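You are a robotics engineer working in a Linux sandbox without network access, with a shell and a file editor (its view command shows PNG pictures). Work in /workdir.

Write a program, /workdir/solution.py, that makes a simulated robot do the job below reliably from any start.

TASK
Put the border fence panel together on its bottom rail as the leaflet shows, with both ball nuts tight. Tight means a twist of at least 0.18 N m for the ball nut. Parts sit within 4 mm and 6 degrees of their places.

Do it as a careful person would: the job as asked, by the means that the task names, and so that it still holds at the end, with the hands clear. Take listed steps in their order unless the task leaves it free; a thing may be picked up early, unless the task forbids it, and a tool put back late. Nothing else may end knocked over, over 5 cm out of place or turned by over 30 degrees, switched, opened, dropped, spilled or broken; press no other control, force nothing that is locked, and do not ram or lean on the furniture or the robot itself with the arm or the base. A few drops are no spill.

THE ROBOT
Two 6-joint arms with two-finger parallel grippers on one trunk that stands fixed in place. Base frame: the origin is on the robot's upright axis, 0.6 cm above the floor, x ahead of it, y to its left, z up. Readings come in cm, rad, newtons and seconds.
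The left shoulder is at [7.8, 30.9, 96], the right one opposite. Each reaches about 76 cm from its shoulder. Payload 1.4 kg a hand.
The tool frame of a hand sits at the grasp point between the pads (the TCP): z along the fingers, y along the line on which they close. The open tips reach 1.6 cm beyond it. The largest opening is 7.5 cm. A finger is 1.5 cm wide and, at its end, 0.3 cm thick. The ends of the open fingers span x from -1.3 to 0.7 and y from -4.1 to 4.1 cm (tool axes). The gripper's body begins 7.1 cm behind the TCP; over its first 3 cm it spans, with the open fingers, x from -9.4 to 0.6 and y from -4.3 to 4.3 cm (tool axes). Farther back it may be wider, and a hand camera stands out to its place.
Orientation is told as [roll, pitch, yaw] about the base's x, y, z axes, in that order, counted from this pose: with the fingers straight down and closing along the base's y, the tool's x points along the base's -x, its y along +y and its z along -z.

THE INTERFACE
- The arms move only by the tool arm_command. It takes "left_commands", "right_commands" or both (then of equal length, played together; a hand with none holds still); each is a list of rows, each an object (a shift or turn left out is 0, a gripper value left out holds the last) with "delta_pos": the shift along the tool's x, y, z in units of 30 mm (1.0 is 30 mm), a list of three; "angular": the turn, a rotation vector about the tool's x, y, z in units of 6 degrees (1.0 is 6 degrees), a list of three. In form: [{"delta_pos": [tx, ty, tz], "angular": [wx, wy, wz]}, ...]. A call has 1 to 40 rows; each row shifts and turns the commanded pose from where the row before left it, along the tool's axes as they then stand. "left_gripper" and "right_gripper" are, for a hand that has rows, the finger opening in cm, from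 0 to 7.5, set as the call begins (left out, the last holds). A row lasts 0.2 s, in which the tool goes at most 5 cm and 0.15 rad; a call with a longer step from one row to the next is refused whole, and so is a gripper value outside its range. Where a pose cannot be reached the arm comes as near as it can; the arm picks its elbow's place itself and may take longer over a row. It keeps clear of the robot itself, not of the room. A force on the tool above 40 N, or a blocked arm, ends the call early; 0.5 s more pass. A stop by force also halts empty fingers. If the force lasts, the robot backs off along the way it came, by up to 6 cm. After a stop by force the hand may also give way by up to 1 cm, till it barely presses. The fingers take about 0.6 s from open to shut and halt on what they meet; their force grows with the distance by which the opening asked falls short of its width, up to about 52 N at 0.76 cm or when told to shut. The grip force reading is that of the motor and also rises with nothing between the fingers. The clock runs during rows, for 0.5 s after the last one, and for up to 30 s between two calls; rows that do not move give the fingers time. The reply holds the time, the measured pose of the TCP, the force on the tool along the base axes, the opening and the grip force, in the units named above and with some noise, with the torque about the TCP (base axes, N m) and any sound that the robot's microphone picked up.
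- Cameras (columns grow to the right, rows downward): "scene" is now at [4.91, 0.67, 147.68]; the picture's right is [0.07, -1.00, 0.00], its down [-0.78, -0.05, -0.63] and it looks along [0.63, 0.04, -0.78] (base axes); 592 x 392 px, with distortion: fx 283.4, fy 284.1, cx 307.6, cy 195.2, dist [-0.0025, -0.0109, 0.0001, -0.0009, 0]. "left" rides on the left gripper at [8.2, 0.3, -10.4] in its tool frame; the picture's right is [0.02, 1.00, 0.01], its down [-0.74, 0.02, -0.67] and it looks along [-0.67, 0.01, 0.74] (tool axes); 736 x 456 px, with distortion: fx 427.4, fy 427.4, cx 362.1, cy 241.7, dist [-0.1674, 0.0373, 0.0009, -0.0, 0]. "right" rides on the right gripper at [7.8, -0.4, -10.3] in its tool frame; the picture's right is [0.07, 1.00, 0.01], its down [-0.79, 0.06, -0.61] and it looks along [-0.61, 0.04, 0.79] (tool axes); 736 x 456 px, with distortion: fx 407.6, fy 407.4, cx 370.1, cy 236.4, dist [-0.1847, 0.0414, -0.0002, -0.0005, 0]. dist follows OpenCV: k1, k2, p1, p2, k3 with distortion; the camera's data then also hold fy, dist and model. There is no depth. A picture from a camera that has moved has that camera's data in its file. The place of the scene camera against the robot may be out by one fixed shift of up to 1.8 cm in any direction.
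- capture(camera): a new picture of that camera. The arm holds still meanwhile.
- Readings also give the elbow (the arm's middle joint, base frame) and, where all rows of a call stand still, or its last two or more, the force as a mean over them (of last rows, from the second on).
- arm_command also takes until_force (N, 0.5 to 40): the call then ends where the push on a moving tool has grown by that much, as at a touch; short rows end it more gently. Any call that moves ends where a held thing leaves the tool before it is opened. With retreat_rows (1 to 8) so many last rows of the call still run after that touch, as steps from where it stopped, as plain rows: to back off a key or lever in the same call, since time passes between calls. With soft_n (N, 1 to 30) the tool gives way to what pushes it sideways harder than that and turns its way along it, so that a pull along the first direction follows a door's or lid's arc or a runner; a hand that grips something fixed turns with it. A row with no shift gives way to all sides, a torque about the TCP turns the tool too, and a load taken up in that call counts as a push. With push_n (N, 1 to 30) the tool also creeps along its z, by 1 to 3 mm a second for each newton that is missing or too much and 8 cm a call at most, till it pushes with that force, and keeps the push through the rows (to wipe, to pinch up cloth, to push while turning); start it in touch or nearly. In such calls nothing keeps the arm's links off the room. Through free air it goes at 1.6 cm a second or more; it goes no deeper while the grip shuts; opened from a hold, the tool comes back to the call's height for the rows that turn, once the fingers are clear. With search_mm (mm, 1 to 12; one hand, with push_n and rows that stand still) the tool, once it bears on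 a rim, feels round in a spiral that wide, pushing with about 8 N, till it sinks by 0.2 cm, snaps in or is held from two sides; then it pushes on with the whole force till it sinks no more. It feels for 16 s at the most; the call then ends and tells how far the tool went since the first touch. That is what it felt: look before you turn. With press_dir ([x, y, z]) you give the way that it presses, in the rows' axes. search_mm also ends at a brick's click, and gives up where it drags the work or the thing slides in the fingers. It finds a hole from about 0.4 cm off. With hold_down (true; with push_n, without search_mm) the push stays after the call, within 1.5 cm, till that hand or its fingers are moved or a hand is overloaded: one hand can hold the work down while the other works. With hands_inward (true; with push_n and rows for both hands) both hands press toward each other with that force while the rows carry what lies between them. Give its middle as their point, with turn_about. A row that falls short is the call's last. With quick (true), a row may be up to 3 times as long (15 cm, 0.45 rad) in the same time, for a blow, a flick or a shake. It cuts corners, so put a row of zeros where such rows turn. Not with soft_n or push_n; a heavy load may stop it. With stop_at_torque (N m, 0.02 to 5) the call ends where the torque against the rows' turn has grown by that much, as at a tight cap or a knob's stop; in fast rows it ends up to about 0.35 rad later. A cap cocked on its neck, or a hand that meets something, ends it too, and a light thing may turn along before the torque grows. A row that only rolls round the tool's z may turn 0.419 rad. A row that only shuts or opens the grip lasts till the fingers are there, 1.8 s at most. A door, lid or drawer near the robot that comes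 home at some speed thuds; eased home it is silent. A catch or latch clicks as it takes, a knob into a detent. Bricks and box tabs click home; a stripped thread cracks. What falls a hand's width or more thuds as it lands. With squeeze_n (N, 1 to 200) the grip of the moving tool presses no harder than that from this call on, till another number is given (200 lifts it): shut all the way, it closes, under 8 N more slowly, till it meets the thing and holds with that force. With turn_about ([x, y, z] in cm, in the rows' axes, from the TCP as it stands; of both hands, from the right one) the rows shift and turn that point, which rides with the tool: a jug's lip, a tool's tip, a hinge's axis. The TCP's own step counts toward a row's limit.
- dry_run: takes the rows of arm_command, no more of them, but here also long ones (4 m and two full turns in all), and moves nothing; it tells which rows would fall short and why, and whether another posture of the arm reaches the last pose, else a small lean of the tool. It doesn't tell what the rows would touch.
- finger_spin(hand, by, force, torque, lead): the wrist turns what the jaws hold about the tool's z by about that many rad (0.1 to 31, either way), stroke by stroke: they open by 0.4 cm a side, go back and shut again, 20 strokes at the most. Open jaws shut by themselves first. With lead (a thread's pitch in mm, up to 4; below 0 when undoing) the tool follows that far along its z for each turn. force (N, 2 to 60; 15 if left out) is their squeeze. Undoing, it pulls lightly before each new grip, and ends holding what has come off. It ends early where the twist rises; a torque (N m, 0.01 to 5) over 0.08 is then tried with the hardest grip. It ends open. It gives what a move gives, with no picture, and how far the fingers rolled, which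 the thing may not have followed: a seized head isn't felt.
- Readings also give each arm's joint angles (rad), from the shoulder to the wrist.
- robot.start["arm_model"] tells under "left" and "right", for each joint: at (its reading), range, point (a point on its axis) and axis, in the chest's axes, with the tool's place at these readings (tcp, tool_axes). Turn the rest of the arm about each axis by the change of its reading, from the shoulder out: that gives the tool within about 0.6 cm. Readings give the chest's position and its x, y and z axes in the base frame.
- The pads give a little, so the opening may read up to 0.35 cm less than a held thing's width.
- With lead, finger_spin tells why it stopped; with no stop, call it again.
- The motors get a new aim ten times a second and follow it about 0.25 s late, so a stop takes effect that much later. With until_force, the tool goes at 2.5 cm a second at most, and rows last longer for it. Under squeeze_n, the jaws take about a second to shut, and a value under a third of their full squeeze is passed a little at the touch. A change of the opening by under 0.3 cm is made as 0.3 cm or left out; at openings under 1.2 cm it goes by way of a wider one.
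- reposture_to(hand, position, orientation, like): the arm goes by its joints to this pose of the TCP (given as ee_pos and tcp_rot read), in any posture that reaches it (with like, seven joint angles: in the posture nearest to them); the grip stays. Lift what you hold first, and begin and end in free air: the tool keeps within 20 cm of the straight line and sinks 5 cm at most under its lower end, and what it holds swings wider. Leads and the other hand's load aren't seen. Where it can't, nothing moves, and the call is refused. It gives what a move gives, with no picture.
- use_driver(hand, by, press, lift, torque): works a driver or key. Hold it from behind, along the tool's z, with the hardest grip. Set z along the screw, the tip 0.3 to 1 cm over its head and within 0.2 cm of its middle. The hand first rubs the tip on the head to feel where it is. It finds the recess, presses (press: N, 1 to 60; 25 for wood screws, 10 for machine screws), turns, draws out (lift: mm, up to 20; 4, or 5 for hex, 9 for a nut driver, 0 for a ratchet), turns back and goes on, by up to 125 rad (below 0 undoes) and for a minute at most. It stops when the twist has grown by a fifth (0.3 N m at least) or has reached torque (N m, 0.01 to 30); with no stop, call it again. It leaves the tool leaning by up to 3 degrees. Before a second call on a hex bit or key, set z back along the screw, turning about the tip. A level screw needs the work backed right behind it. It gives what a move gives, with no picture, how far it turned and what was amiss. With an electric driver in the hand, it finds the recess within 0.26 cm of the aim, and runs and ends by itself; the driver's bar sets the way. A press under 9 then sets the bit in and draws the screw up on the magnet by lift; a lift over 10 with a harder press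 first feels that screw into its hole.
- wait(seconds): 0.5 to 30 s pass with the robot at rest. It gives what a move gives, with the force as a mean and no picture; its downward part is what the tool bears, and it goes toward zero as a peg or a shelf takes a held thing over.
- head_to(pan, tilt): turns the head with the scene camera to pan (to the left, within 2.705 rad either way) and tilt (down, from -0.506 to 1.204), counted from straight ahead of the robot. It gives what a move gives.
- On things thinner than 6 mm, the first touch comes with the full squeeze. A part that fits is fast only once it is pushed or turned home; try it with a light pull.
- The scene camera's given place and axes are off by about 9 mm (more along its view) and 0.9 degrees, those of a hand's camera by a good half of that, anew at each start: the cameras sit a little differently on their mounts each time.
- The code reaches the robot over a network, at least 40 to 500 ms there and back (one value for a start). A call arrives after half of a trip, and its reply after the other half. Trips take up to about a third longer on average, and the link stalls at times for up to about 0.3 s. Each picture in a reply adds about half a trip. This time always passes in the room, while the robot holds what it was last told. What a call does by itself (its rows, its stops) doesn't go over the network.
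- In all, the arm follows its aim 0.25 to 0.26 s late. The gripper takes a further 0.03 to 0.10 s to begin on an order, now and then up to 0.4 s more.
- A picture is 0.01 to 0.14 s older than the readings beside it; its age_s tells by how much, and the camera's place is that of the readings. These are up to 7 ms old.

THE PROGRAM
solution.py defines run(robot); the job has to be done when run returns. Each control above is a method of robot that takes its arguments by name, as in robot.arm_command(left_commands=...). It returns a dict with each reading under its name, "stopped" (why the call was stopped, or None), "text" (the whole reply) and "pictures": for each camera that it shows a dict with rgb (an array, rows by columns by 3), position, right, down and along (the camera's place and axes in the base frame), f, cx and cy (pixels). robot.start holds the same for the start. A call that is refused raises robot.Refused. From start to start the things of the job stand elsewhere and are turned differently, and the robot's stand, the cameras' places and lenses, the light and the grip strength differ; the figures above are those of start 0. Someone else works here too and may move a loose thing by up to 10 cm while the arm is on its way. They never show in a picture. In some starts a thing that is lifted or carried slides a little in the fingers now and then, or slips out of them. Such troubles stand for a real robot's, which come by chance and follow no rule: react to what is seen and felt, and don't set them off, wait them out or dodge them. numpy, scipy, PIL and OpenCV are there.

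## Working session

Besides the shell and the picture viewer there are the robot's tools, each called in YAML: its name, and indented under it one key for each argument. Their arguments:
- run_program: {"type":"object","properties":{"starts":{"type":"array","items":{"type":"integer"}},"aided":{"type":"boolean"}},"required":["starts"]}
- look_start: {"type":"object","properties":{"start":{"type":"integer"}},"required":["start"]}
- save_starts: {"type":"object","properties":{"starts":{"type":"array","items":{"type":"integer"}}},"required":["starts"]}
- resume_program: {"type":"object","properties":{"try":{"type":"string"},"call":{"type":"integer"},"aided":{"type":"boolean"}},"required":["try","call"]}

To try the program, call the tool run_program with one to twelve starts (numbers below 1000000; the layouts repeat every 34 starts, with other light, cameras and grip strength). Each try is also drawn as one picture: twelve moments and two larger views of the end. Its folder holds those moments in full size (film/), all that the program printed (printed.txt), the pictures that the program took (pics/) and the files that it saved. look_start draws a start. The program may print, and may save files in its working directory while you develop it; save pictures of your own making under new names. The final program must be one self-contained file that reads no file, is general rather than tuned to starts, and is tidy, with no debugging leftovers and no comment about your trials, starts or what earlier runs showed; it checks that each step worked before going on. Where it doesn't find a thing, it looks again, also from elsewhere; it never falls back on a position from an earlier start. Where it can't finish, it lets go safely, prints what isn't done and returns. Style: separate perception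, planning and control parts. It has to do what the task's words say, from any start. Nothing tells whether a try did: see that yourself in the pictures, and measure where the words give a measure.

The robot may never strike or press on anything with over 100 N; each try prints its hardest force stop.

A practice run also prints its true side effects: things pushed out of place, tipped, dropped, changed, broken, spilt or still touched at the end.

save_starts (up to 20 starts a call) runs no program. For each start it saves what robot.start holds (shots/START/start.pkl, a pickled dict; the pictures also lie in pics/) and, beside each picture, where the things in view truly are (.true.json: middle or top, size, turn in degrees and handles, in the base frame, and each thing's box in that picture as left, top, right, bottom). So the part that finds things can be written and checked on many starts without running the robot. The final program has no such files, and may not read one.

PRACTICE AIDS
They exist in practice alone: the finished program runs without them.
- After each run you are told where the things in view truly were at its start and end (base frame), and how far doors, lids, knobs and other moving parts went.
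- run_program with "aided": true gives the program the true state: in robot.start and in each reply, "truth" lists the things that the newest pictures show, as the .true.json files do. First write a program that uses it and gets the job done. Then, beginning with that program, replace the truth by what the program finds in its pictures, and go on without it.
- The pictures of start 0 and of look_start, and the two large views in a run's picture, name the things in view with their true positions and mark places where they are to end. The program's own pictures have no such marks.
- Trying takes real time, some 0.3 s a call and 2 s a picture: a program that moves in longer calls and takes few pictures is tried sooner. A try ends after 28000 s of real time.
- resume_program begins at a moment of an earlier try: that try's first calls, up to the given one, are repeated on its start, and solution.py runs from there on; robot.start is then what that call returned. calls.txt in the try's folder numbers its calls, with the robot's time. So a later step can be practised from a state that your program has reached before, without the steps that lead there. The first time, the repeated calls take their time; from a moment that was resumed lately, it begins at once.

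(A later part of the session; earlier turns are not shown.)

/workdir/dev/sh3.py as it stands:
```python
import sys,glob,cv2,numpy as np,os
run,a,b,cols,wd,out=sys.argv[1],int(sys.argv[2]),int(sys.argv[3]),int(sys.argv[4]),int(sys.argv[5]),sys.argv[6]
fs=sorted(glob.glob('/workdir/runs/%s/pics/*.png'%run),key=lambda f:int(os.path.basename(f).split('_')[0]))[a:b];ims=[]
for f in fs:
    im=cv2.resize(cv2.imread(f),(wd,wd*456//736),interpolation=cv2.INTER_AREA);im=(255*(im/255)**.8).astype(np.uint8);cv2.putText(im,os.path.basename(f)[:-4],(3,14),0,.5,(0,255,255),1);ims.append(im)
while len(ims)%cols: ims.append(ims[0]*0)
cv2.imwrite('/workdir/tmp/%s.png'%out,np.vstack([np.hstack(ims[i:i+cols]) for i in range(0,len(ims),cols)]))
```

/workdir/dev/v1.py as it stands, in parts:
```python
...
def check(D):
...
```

View /workdir/tmp/a.png

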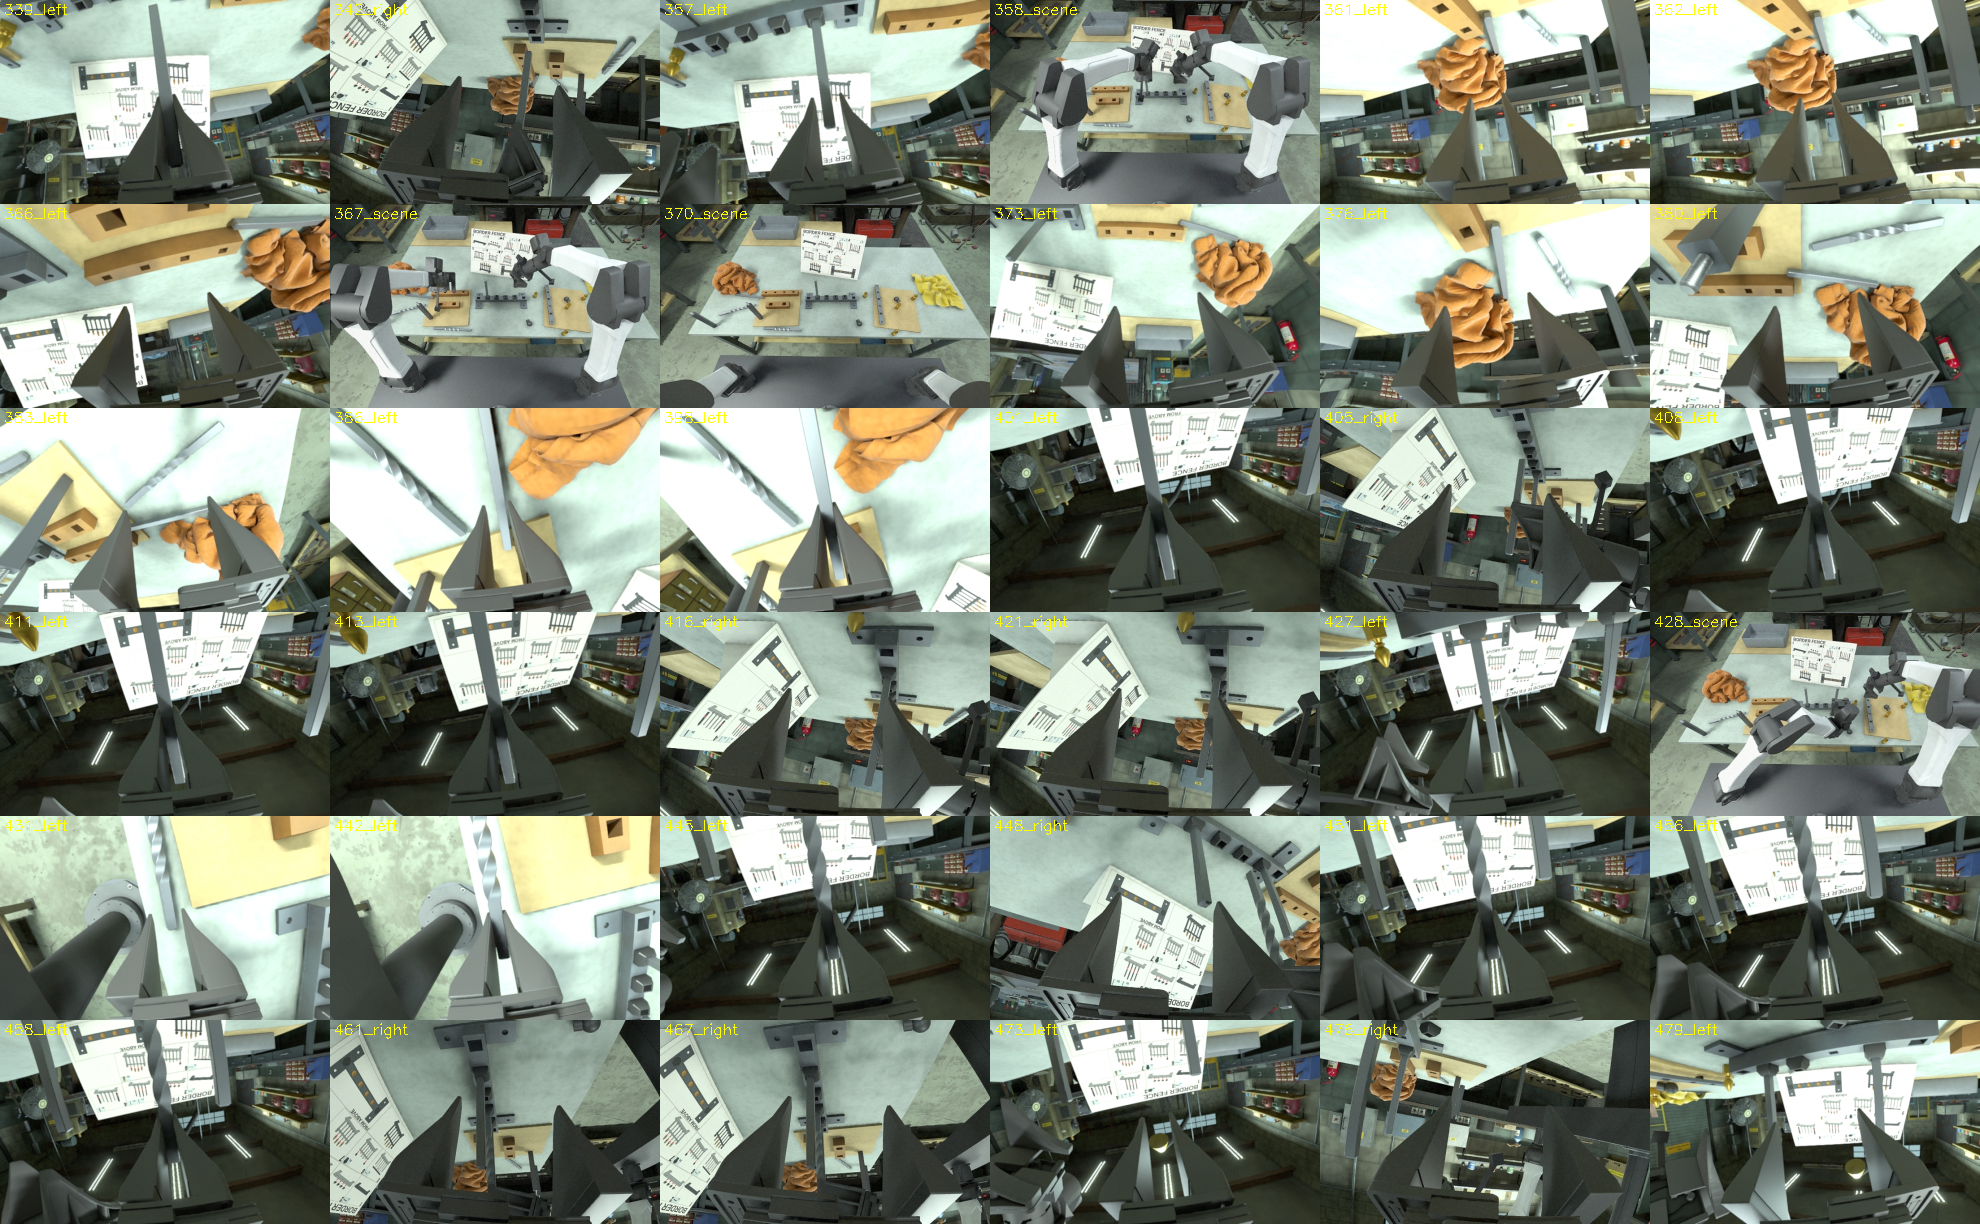

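View /workdir/tmp/b.png

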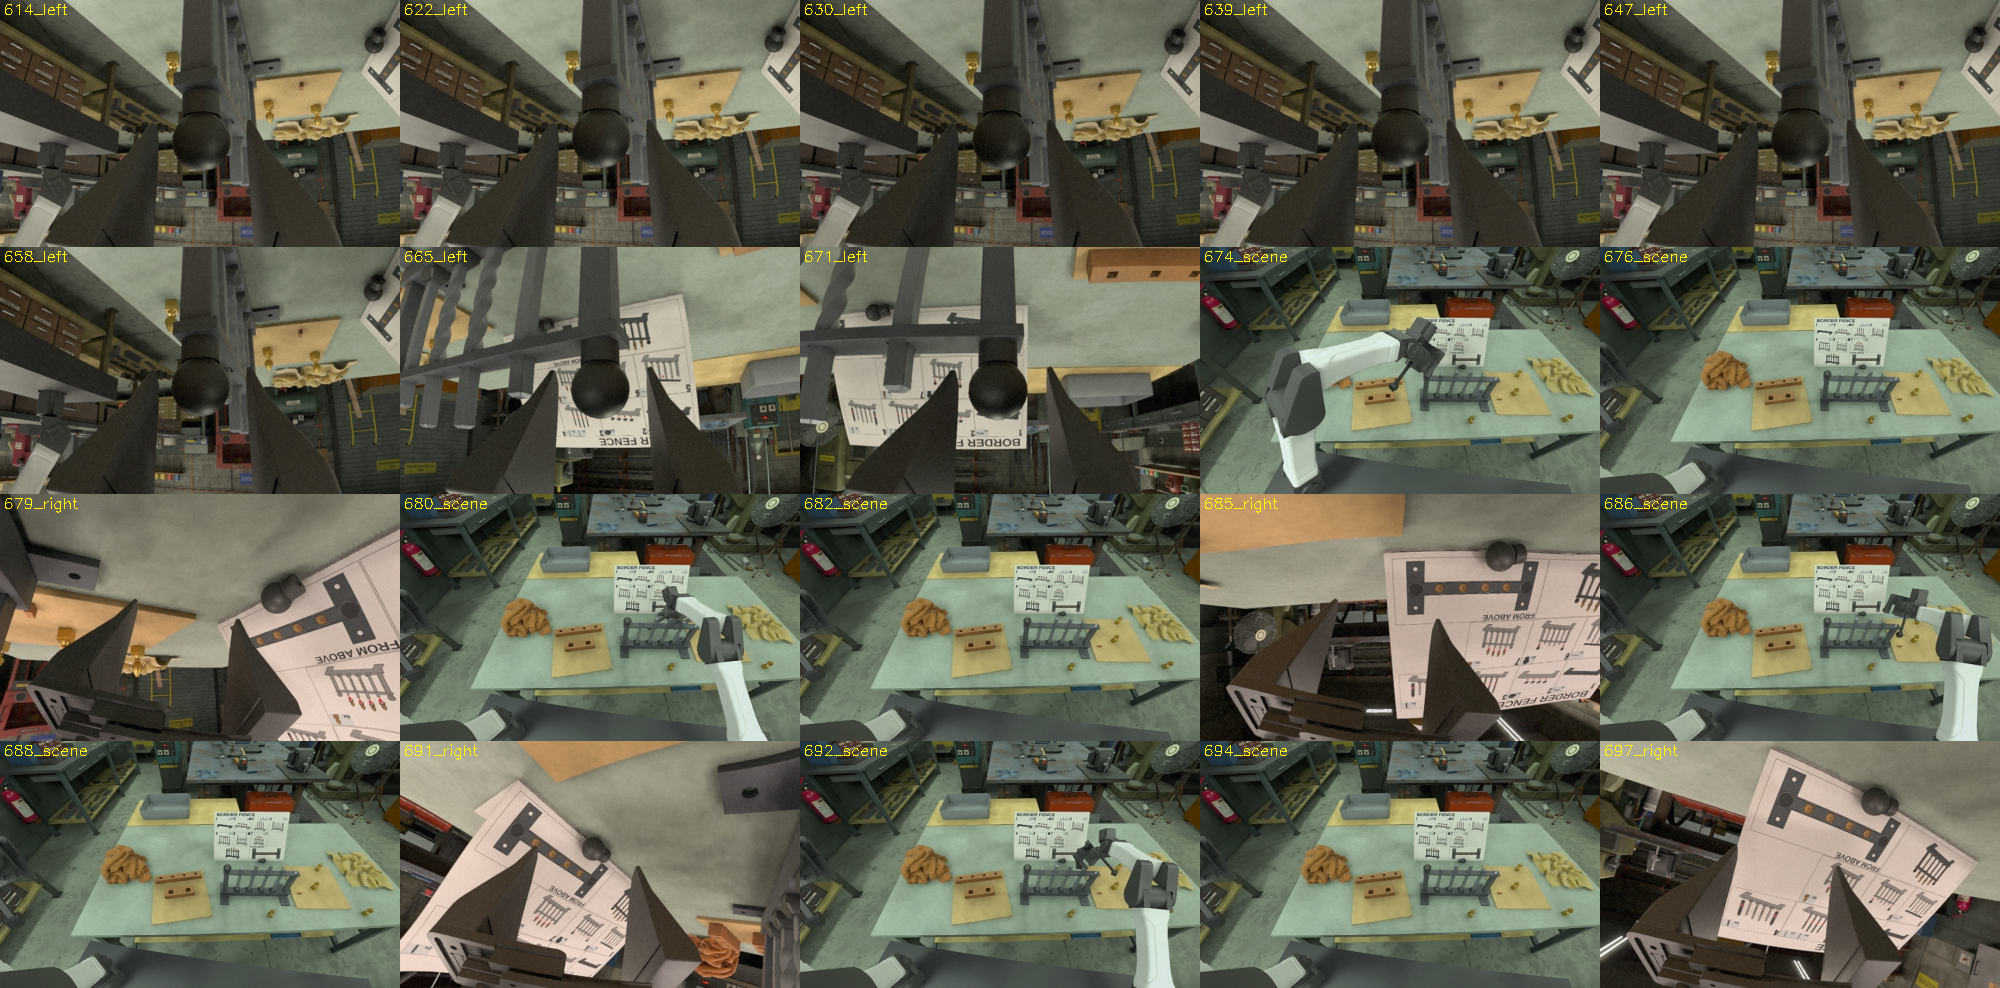

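```bash
cd /workdir; python3 - <<'EOF'
import cv2,numpy as np
ims=[]
for n,(x,y) in (('448_right',(480,20)),('461_right',(230,20)),('467_right',(230,20)),('416_right',(380,10)),('421_right',(380,10)),('479_left',(230,0))):
    im=cv2.imread('runs/071_start521/pics/%s.png'%n)[y:y+260,x:x+250];im=cv2.resize(im,None,fx=2.6,fy=2.6,interpolation=cv2.INTER_CUBIC);im=(255*(im/255)**.55).astype(np.uint8);cv2.putText(im,n,(3,20),0,.7,(0,255,255),1);ims.append(im)
cv2.imwrite('tmp/a.png',np.vstack([np.hstack(ims[:3]),np.hstack(ims[3:])]))
EOF
sed -n 398,440p runs/071_start521/calls.txt | tr '\n' ';'; python3 dev/sh3.py 071_start510 92 116 6 330 b
```

```text
398 1049.6 s arm_command;399 1051.1 s arm_command;400 1053.7 s arm_command;401 1054.6 s arm_command;402 1054.7 s capture;403 1060.8 s arm_command;404 1061.6 s arm_command;405 1061.8 s capture;406 1065.3 s arm_command;407 1066.1 s arm_command;408 1066.2 s capture;409 1068.4 s arm_command;410 1069.2 s arm_command;411 1069.4 s capture;412 1070.8 s arm_command;413 1071.6 s arm_command;414 1073.5 s arm_command;415 1074.3 s arm_command;416 1074.5 s capture;417 1076.0 s arm_command;418 1076.1 s capture;419 1079.8 s arm_command;420 1080.7 s arm_command;421 1080.8 s capture;422 1083.7 s arm_command;423 1084.5 s arm_command;424 1085.4 s arm_command;425 1087.3 s arm_command;426 1087.4 s capture;427 1091.8 s arm_command;428 1092.9 s arm_command;429 1093.7 s arm_command;430 1095.5 s arm_command;431 1096.4 s arm_command;432 1096.5 s capture;433 1099.4 s arm_command;434 1100.3 s arm_command;435 1100.4 s capture;436 1103.0 s arm_command;437 1103.9 s arm_command;438 1104.0 s capture;439 1104.8 s capture;440 1119.4 s arm_command;
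```

View /workdir/tmp/a.png

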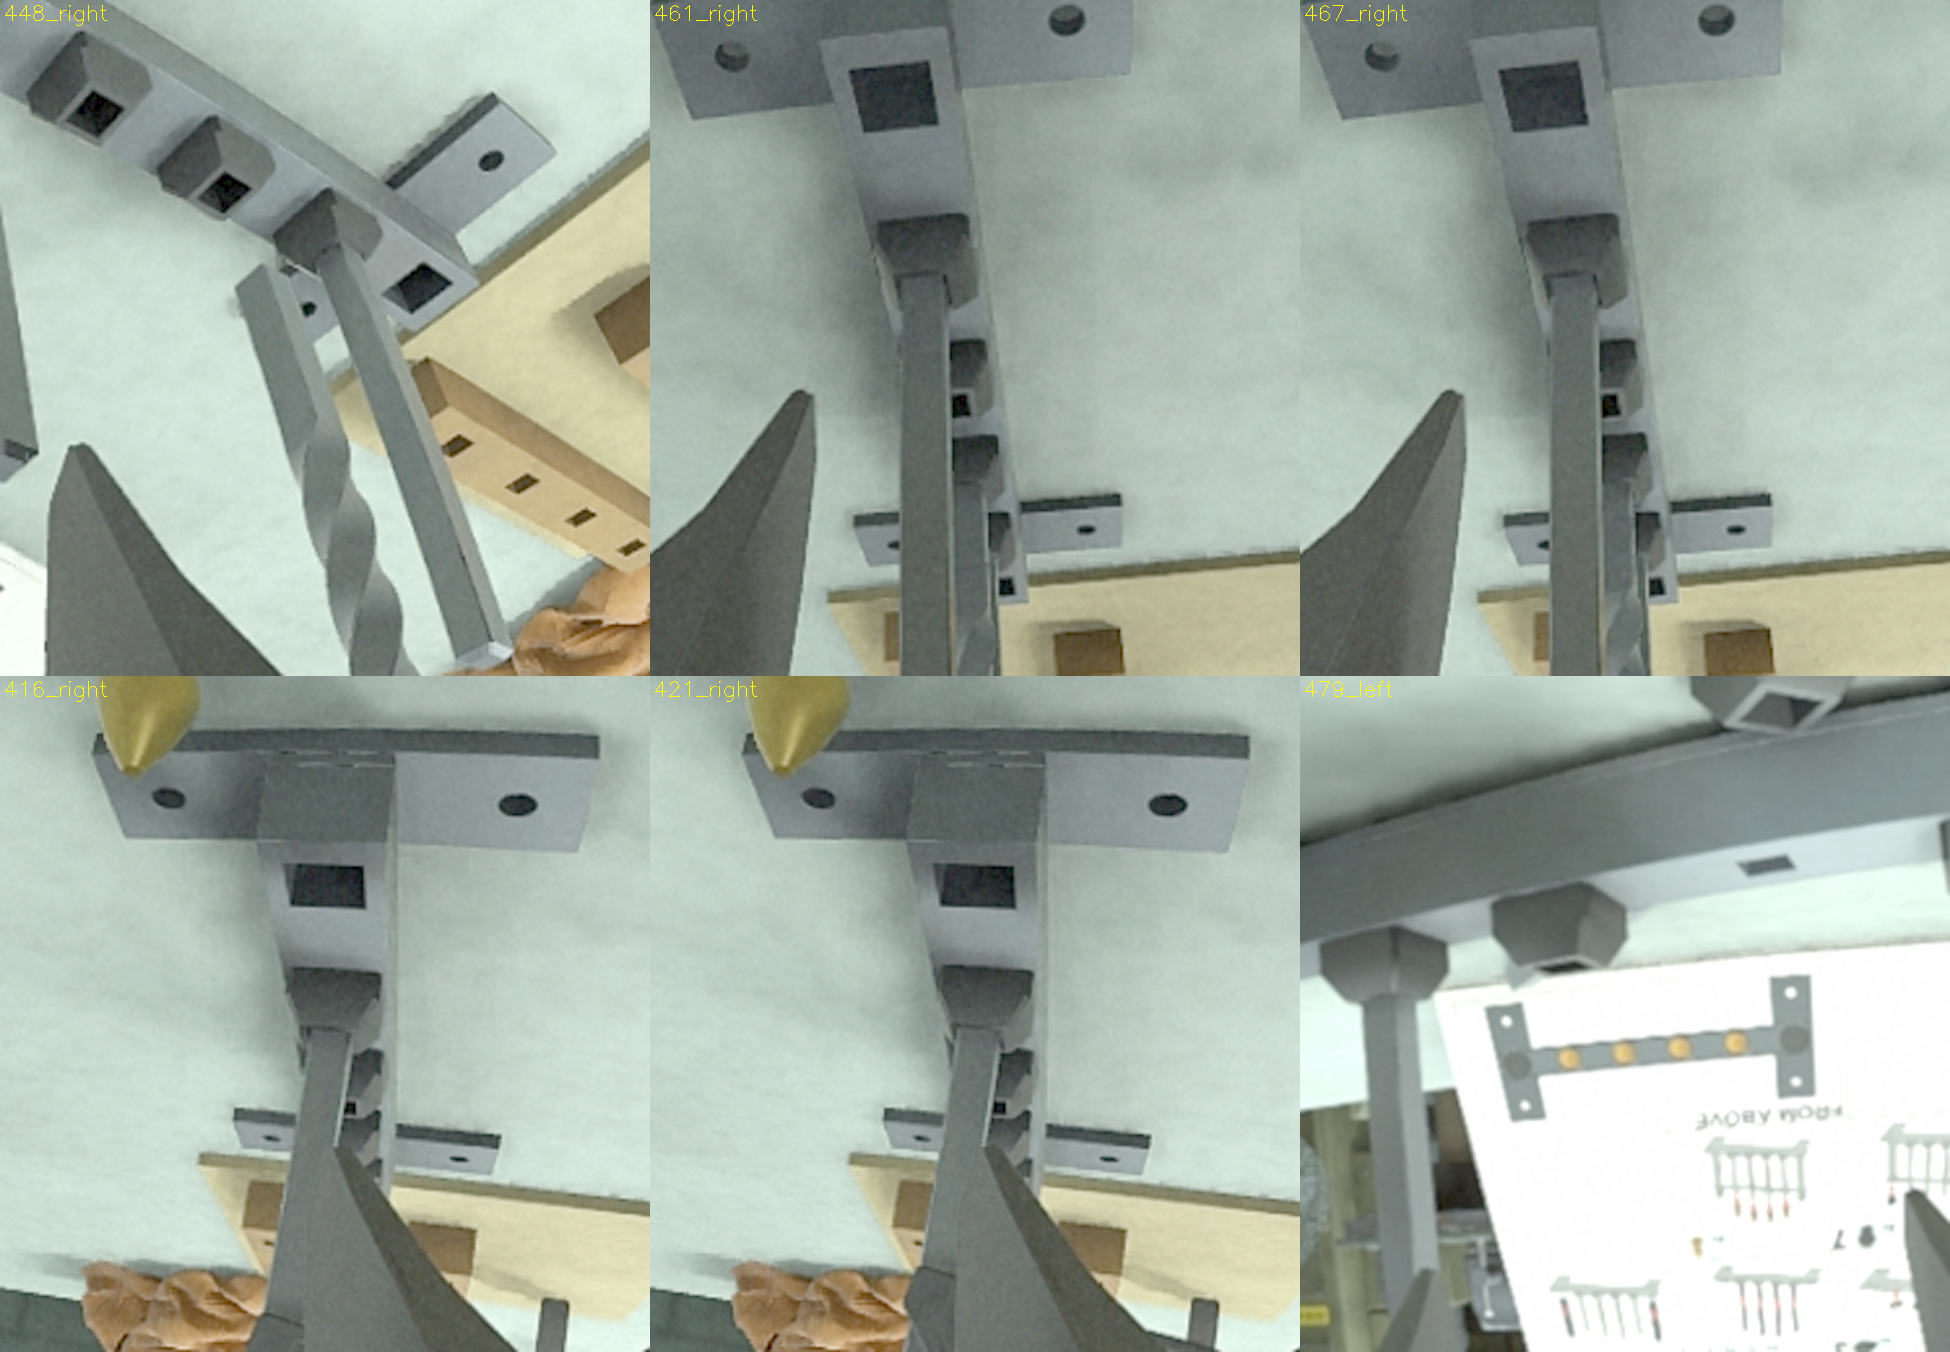

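View /workdir/tmp/b.png

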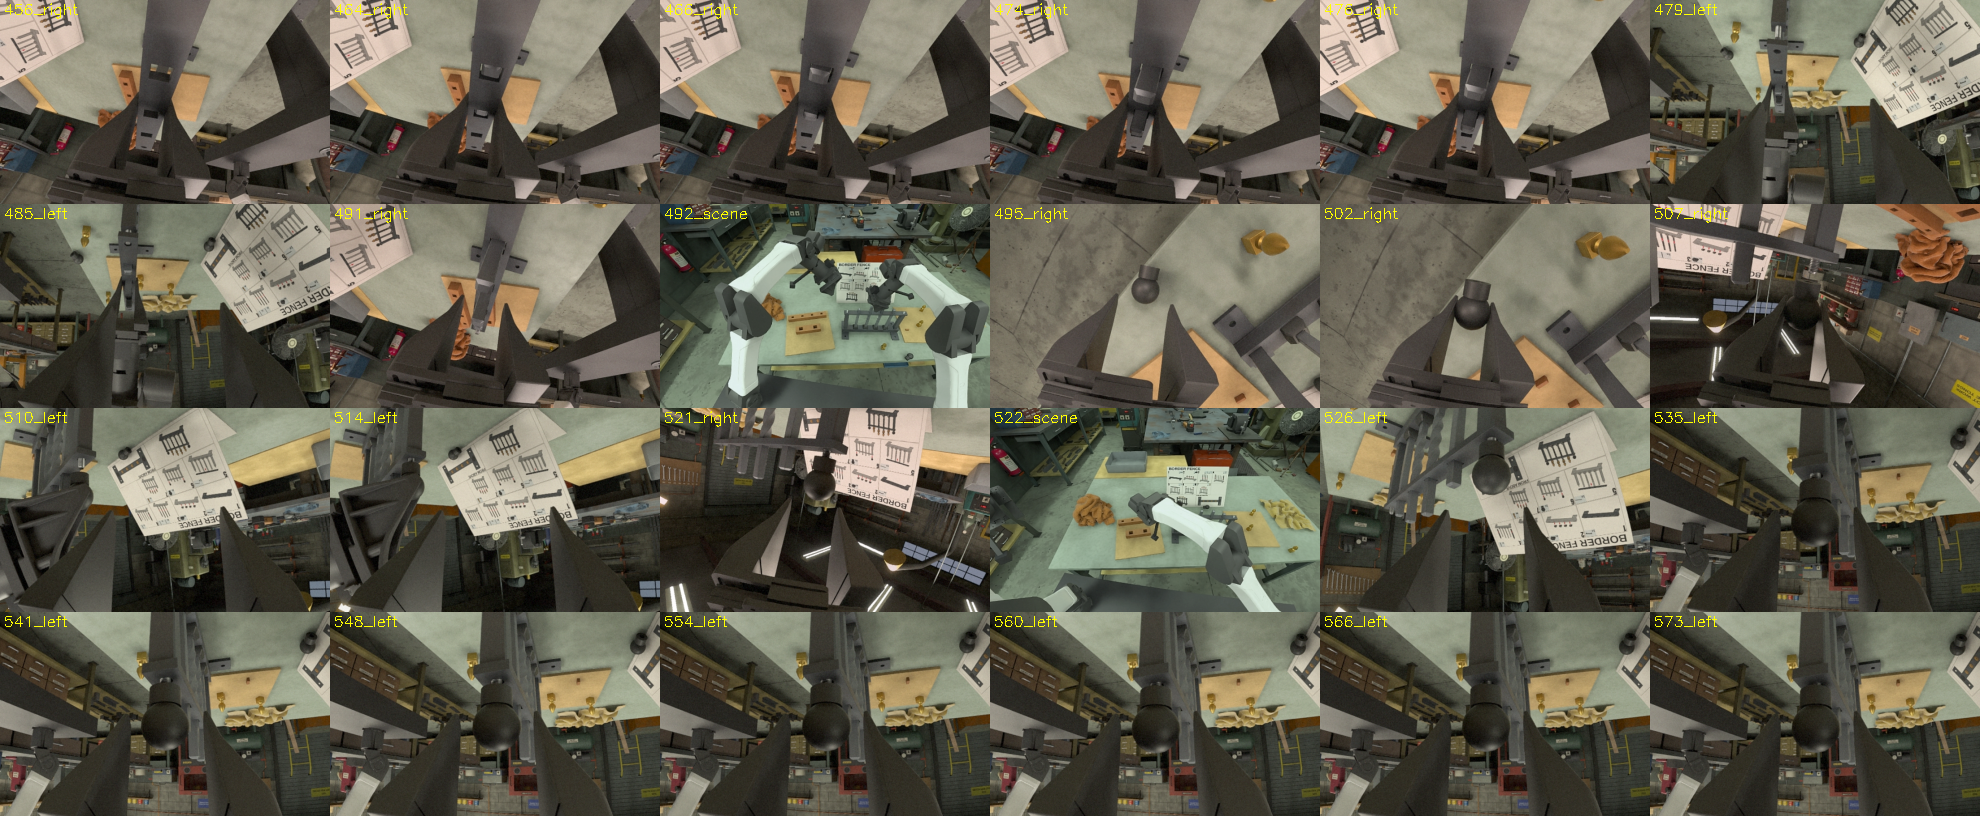

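```bash
cd /workdir/dev; cat v1.py | head -30; cat w2.py; ls -l --time-style=full-iso ../runs/071_start5*/film.png | awk '{print $7,$9}'; awk 'length>125' ../solution.py; cmp ../solution.py ../runs/071_start515/solution.py && echo same-as-run
```

```text
import numpy as np
def check(D):
  for s,(rail,parts) in D.items():
    r=np.array(rail[:3]);a=np.radians(rail[3]);u=np.array([np.cos(a),np.sin(a)]);v=np.array([-u[1],u[0]])
    P=[p.split() for p in parts.split(';')];posts=[np.array(p[1:3],float) for p in P if p[0]=='e'];k=np.linalg.norm(posts[0]-posts[1])/28
    worst=wa=0;seats=set()
    for n,*q in P:
        q=np.array(q,float);d=q[:3]-r;x,y=d[:2]@u,d[:2]@v
        xs=np.array({'s':[-8.4,-2.8,2.8,8.4],'f':[-8.4,-2.8,2.8,8.4],'p':[-8.4,8.4],'t':[-2.8,2.8],'e':[-14,14],'r':[0]}[n]);x0=xs[abs(xs*k-x).argmin()]
        z0={'s':2.65,'p':9.15,'t':10.15,'e':8.4,'r':15.8,'f':20.3 if abs(x0)>5 else 22.3}[n]
        worst=max(worst,np.linalg.norm([x-k*x0,y,d[2]-k*z0]));wa=max(wa,abs((q[3]-rail[3]+45)%90-45));seats.add((n,x0))
    print(s,'seats',len(seats),'k %.3f worst %.1f mm %.0f deg'%(k,10*worst,wa))
# w2.py NNN starts..: second last hand picture and the middle of the last moment
import sys,glob,cv2,numpy as np,os
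cols=[]
for s in sys.argv[2:]:
    d='/workdir/runs/%s_start%s'%(sys.argv[1],s)
    fs=sorted([f for f in glob.glob(d+'/pics/*.png') if 'scene' not in f],key=lambda f:int(os.path.basename(f).split('_')[0]))
    a=cv2.resize(cv2.imread(fs[-2])[::-1,::-1],(420,260),interpolation=cv2.INTER_AREA)
    b=cv2.imread(sorted(glob.glob(d+'/film/*.png'))[-1]);h,w=b.shape[:2];b=cv2.resize(b[int(.24*h):int(.66*h),int(.33*w):int(.78*w)],(420,260),interpolation=cv2.INTER_CUBIC)
    im=(255*(np.vstack([a,b])/255)**.8).astype(np.uint8);cv2.putText(im,s,(4,16),0,.55,(0,255,255),1);cols.append(im)
cv2.imwrite('/workdir/tmp/a.png',np.hstack(cols))
00:00:00.000000000 ../runs/071_start510/film.png
00:00:00.000000000 ../runs/071_start511/film.png
00:00:00.000000000 ../runs/071_start512/film.png
00:00:00.000000000 ../runs/071_start513/film.png
00:00:00.000000000 ../runs/071_start514/film.png
00:00:00.000000000 ../runs/071_start515/film.png
00:00:00.000000000 ../runs/071_start516/film.png
00:00:00.000000000 ../runs/071_start517/film.png
00:00:00.000000000 ../runs/071_start518/film.png
00:00:00.000000000 ../runs/071_start519/film.png
00:00:00.000000000 ../runs/071_start520/film.png
00:00:00.000000000 ../runs/071_start521/film.png
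        move = move or (seats[0].kind in BARS and bring_forward(world, loose)) or move_for_step(world, seats, loose, may_skip)
same-as-run
```

```bash
cd /workdir/dev; cat > v71.py <<'EOF'
from v1 import check
check({
511:([42.4,3.8,75.0,-80],"s 41.9 6.7 77.7 -79;p 40.9 12.4 84.4 100;f 42.9 1.0 98.1 -170;s 43.0 1.0 77.7 102;t 41.9 6.7 85.5 11;f 44.0 -4.7 96.0 101;s 44.0 -4.7 77.7 100;t 43.0 1.0 85.5 10;f 40.9 12.4 96.0 -80;s 40.9 12.4 77.7 10;p 44.0 -4.7 84.4 100;f 41.9 6.7 98.1 -169;e 45.0 -10.4 83.7 -81;e 39.8 18.1 83.7 9;r 42.4 3.8 91.3 -80"),
512:([48.8,-15.3,75.7,-120],"s 50.3 -12.9 78.4 -30;p 44.5 -22.7 85.0 60;f 47.4 -17.8 98.4 59;s 53.2 -7.9 78.4 59;t 47.4 -17.8 86.0 150;f 50.3 -12.9 98.4 -121;s 44.5 -22.7 78.4 60;t 50.3 -12.9 86.0 150;f 44.5 -22.8 96.4 -120;s 47.4 -17.8 78.4 149;p 53.2 -8.0 85.0 -30;f 53.2 -8.0 96.4 -121;e 41.6 -27.6 84.2 -122;e 56.0 -3.0 84.2 58;r 48.9 -15.4 91.8 60"),
513:([48.3,3.3,75.5,-67],"s 51.5 -3.9 78.0 -157;p 45.2 10.5 84.1 -157;f 45.2 10.5 94.6 -157;s 45.2 10.5 78.0 -67;t 49.4 0.9 85.1 23;f 47.3 5.7 96.4 23;s 47.3 5.7 78.0 24;t 47.3 5.7 85.1 23;f 51.5 -3.9 94.6 24;s 49.4 0.9 78.0 113;p 51.5 -3.9 84.1 -157;f 49.4 0.9 96.4 -68;e 53.5 -8.8 83.4 -68;e 43.1 15.4 83.4 -68;r 48.4 3.3 90.3 113"),
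514:([40.2,8.5,75.3,-66],"s 41.3 6.2 77.8 -66;p 37.0 15.8 84.0 114;f 39.2 10.9 96.4 24;s 43.4 1.3 77.8 24;t 41.3 6.2 84.9 -66;f 41.3 6.2 96.4 114;s 37.0 15.8 77.8 24;t 39.2 10.9 84.9 -66;f 37.0 15.8 94.5 114;s 39.1 11.0 77.8 -156;p 43.5 1.3 84.0 114;f 43.5 1.4 94.5 114;e 45.6 -3.5 83.3 23;e 34.9 20.6 83.3 113;r 40.2 8.5 90.2 -66"),
515:([39.8,-3.2,76.2,-98],"s 41.0 5.0 78.8 -8;p 41.0 5.0 85.2 -8;f 38.7 -11.5 96.3 -98;s 38.6 -11.5 78.8 82;t 39.4 -6.0 86.2 -98;f 40.2 -0.5 98.3 -8;s 40.2 -0.5 78.8 -8;t 40.2 -0.5 86.2 82;f 41.0 5.0 96.3 -97;s 39.4 -6.0 78.8 172;p 38.6 -11.5 85.2 -8;f 39.4 -6.0 98.3 173;e 37.9 -16.9 84.5 -8;e 41.7 10.5 84.5 81;r 39.8 -3.2 91.8 -98"),
516:([46.8,-0.5,76.4,-92],"s 47.1 8.1 79.1 179;p 47.1 8.1 85.8 -1;f 46.8 -3.4 99.2 177;s 46.7 -3.4 79.1 -2;t 46.9 2.4 86.8 -2;f 47.0 2.4 99.2 -2;s 47.0 2.3 79.1 -91;t 46.8 -3.4 86.8 -92;f 46.6 -9.1 97.2 -92;s 46.6 -9.1 79.1 -92;p 46.6 -9.1 85.8 -2;f 47.1 8.1 97.2 178;e 46.4 -14.9 85.0 -3;e 47.3 13.8 85.0 87;r 46.8 -0.5 92.6 88"),
517:([46.5,-5.5,76.7,-90],"s 46.5 -2.8 79.3 0;p 46.4 -13.6 85.5 90;f 46.5 -2.8 98.1 1;s 46.5 -8.2 79.3 -90;t 46.5 -8.2 86.5 180;f 46.5 -8.2 98.1 90;s 46.5 -13.6 79.3 -90;t 46.5 -2.8 86.5 0;f 46.4 -13.5 96.2 90;s 46.5 2.5 79.3 -90;p 46.5 2.6 85.5 90;f 46.5 2.6 96.2 -91;e 46.5 7.9 84.8 -2;e 46.4 -19.0 84.8 89;r 46.5 -5.6 91.9 90"),
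518:([46.4,10.3,76.4,-80],"s 45.9 13.2 79.2 -170;p 44.8 18.9 85.9 100;f 47.0 7.4 99.6 101;s 47.9 1.7 79.2 -79;t 46.9 7.5 87.0 -80;f 45.9 13.2 99.6 10;s 44.8 18.9 79.2 10;t 45.9 13.2 87.0 100;f 44.8 18.9 97.5 -170;s 46.9 7.5 79.2 -169;p 47.9 1.7 85.9 10;f 47.9 1.7 97.5 -170;e 49.0 -4.0 85.2 99;e 43.8 24.7 85.2 -81;r 46.4 10.3 92.9 100"),
519:([41.9,3.8,75.3,-89],"s 41.9 12.5 78.0 -89;p 41.8 12.5 84.7 -179;f 41.8 12.4 96.2 -89;s 42.0 1.0 78.0 -90;t 41.9 6.7 85.7 -179;f 41.9 6.8 98.2 1;s 42.1 -4.8 78.0 -89;t 42.0 1.0 85.7 1;f 42.0 -4.7 96.2 91;s 42.0 6.7 78.0 1;p 42.1 -4.8 84.7 -89;f 42.0 1.0 98.2 -89;e 41.8 18.2 83.9 -91;e 42.1 -10.5 83.9 89;r 42.0 3.8 91.5 90"),
520:([47.9,2.4,76.2,-89],"s 47.8 10.9 78.9 91;p 47.8 10.9 85.5 91;f 47.8 10.9 96.8 92;s 48.0 -6.2 78.9 91;t 47.8 5.2 86.5 91;f 47.9 -0.5 98.9 3;s 47.9 -0.5 78.9 -89;t 47.9 -0.5 86.5 1;f 47.9 5.2 98.9 -89;s 47.8 5.2 78.9 1;p 48.0 -6.2 85.5 -179;f 48.0 -6.1 96.8 91;e 47.7 16.6 84.7 89;e 48.1 -11.9 84.7 89;r 47.9 2.4 92.3 90"),
})
EOF
python3 v71.py; python3 w2.py 071 511 512 513 514 515; cp ../tmp/a.png ../tmp/b.png; python3 w2.py 071 516 517 518 519 520; python3 -c "
import cv2,numpy as np
cv2.imwrite('/workdir/tmp/a.png',np.vstack([cv2.imread('/workdir/tmp/b.png'),cv2.imread('/workdir/tmp/a.png')]))"; python3 sh3.py 071_start510 34 64 6 330 b
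```

```text
511 seats 15 k 1.035 worst 1.3 mm 2 deg
512 seats 15 k 1.018 worst 1.7 mm 2 deg
513 seats 15 k 0.941 worst 1.3 mm 1 deg
514 seats 15 k 0.942 worst 1.7 mm 1 deg
515 seats 15 k 0.988 worst 1.1 mm 1 deg
516 seats 15 k 1.026 worst 1.3 mm 1 deg
517 seats 15 k 0.961 worst 1.2 mm 2 deg
518 seats 15 k 1.042 worst 1.0 mm 1 deg
519 seats 15 k 1.025 worst 1.8 mm 2 deg
520 seats 15 k 1.018 worst 1.0 mm 2 deg
```

View /workdir/tmp/a.png

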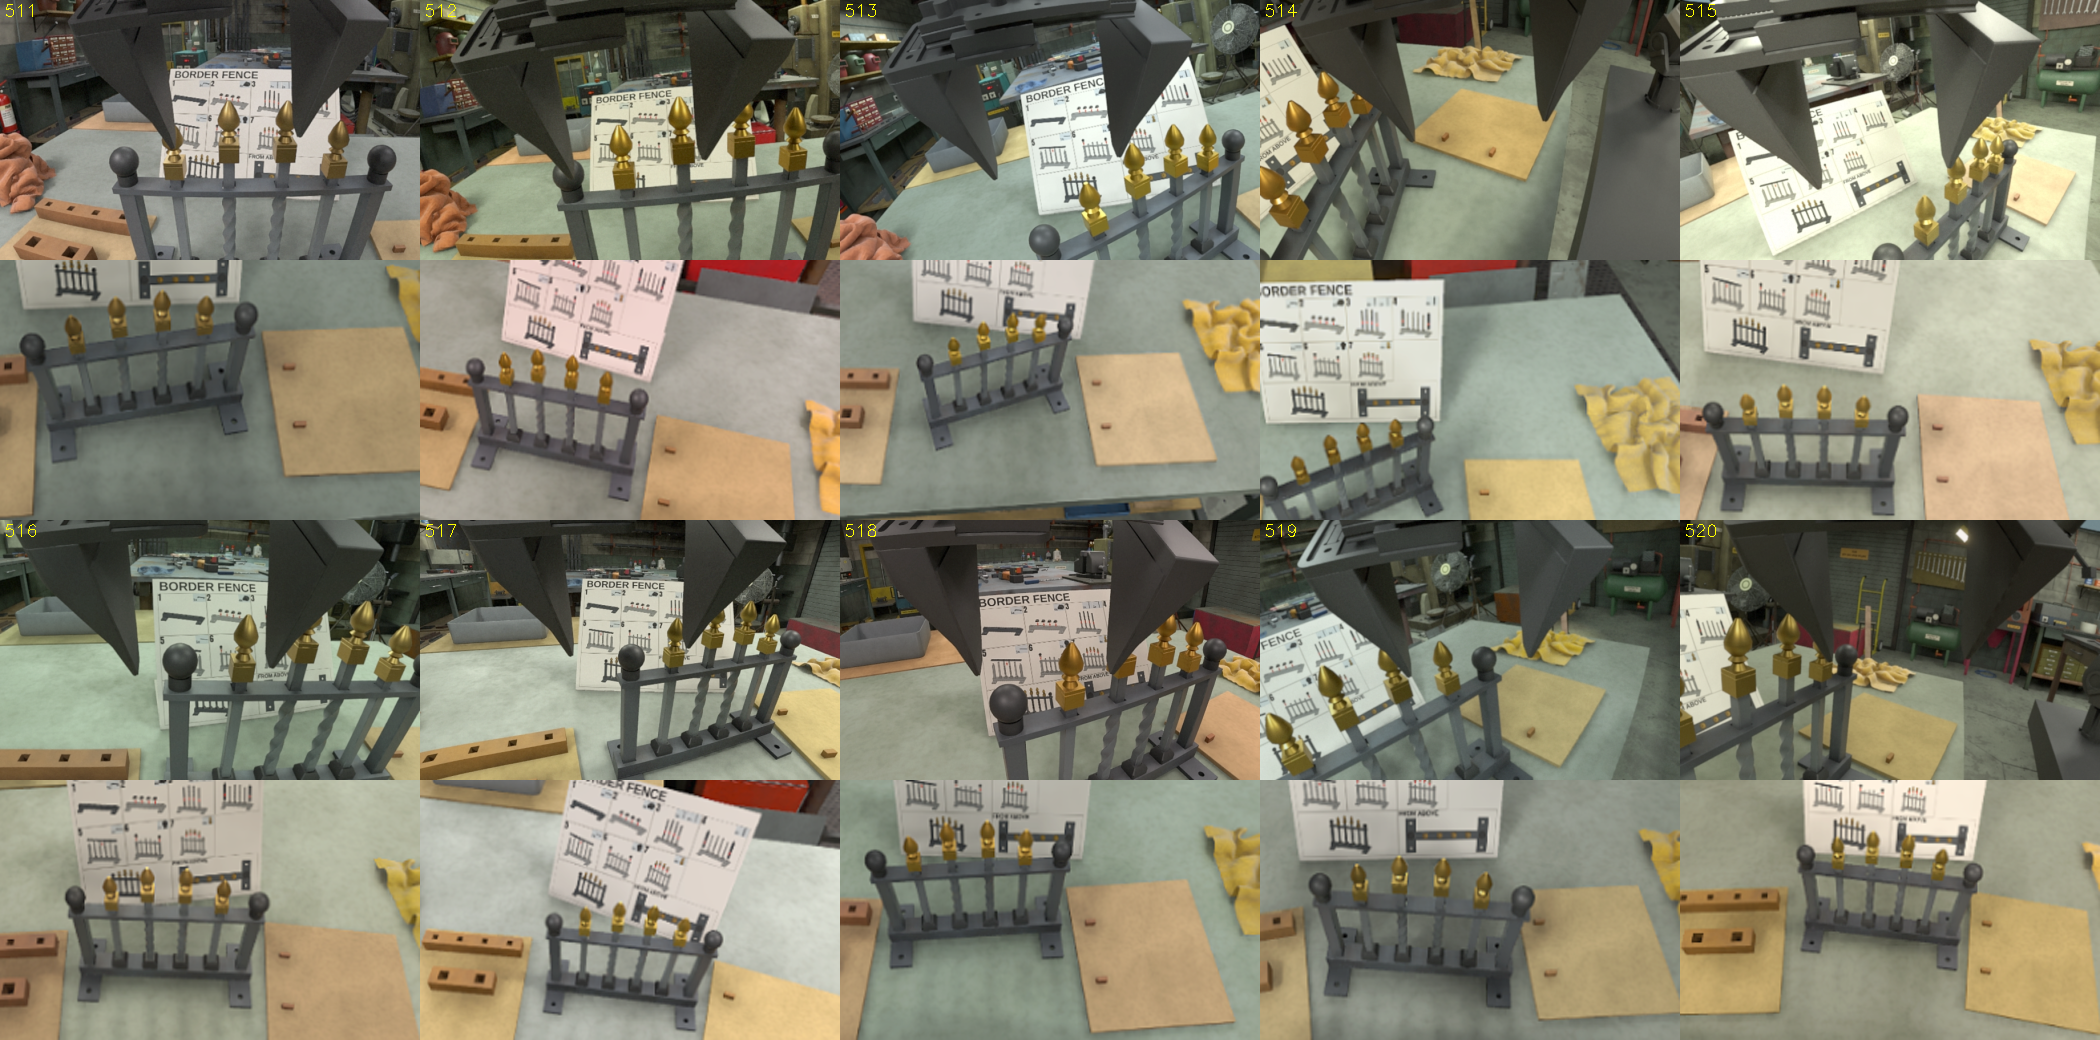

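View /workdir/tmp/b.png

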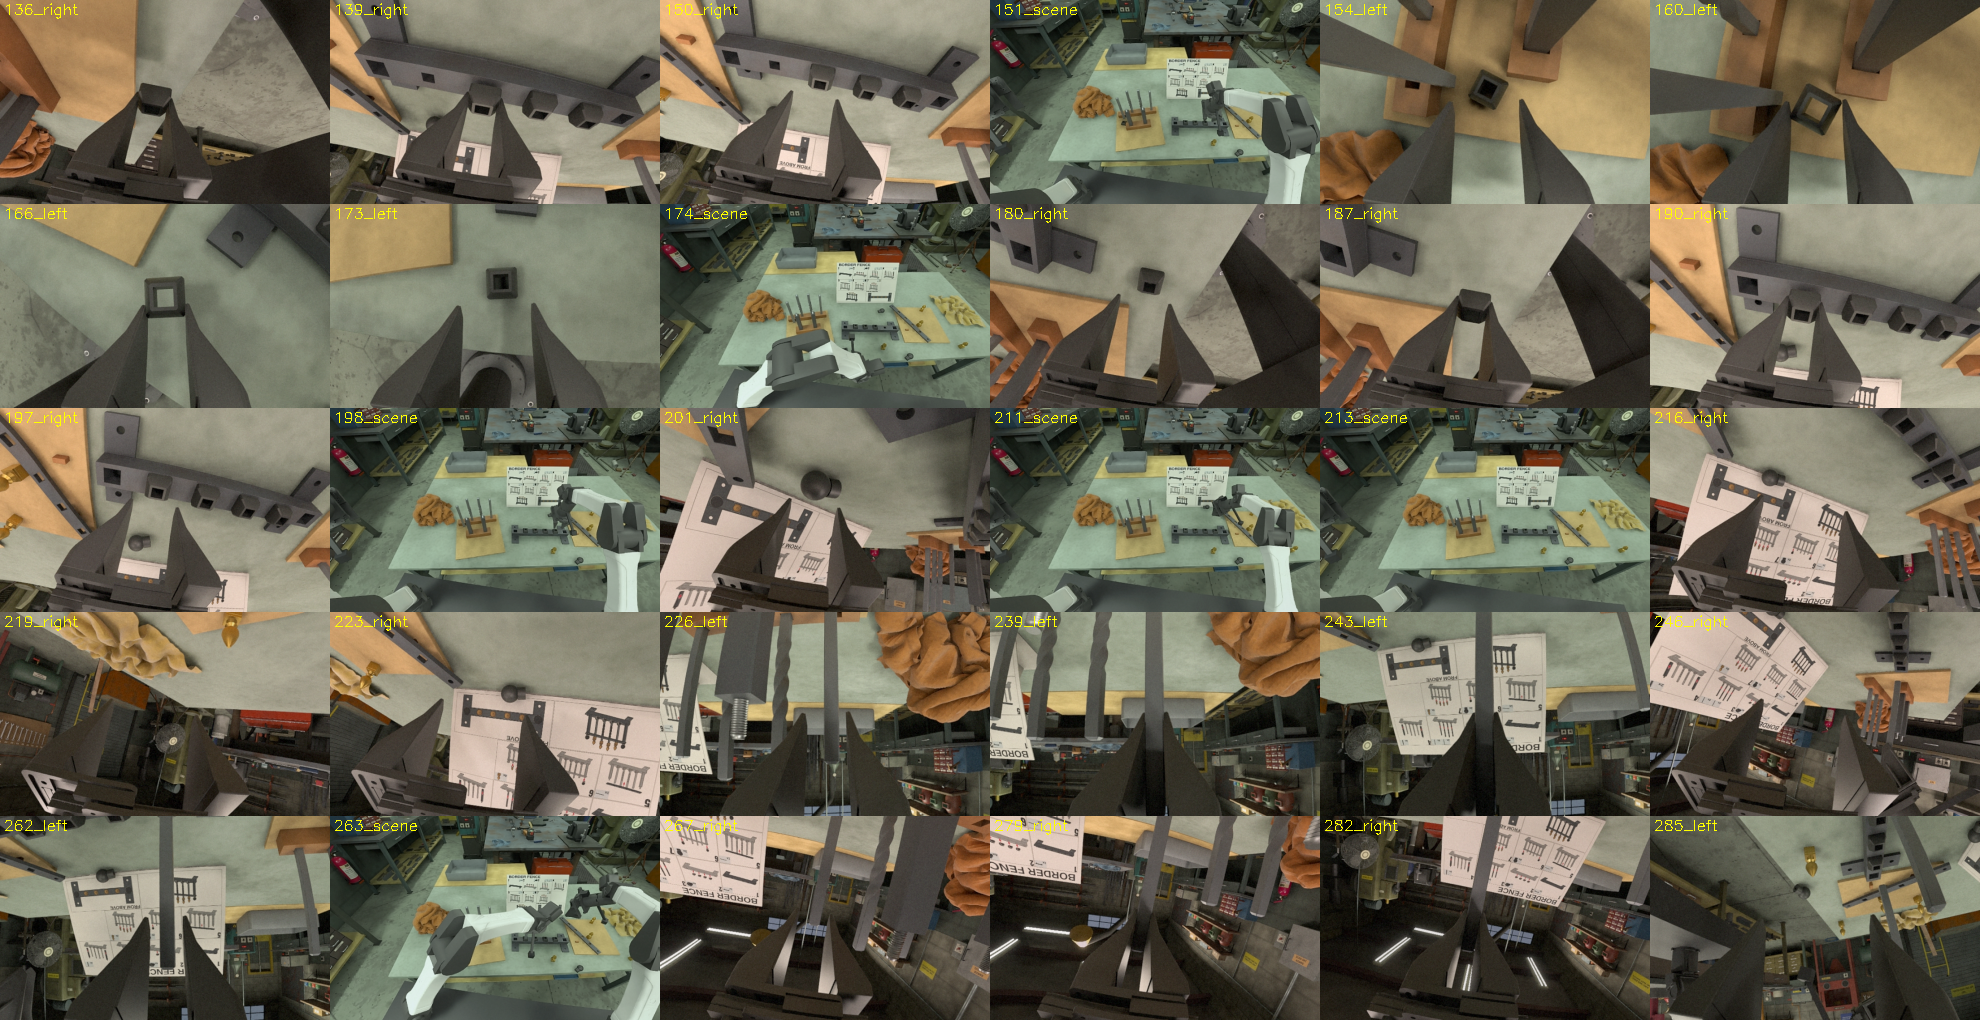

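```bash
cd /workdir; cmp solution.py runs/071_start521/solution.py && cmp solution.py dev/final_v12.py && echo "same as tried"; grep -n "^import\|^from" solution.py; grep -nic "truth\|pickle\|open(\|imwrite\|checkpoint" solution.py
```

```text
same as tried
12:import contextlib
13:import functools
14:import itertools
15:from dataclasses import dataclass
17:import cv2
18:import numpy as np
19:from scipy.spatial.distance import cdist
20:from scipy.spatial.transform import Rotation
0
```

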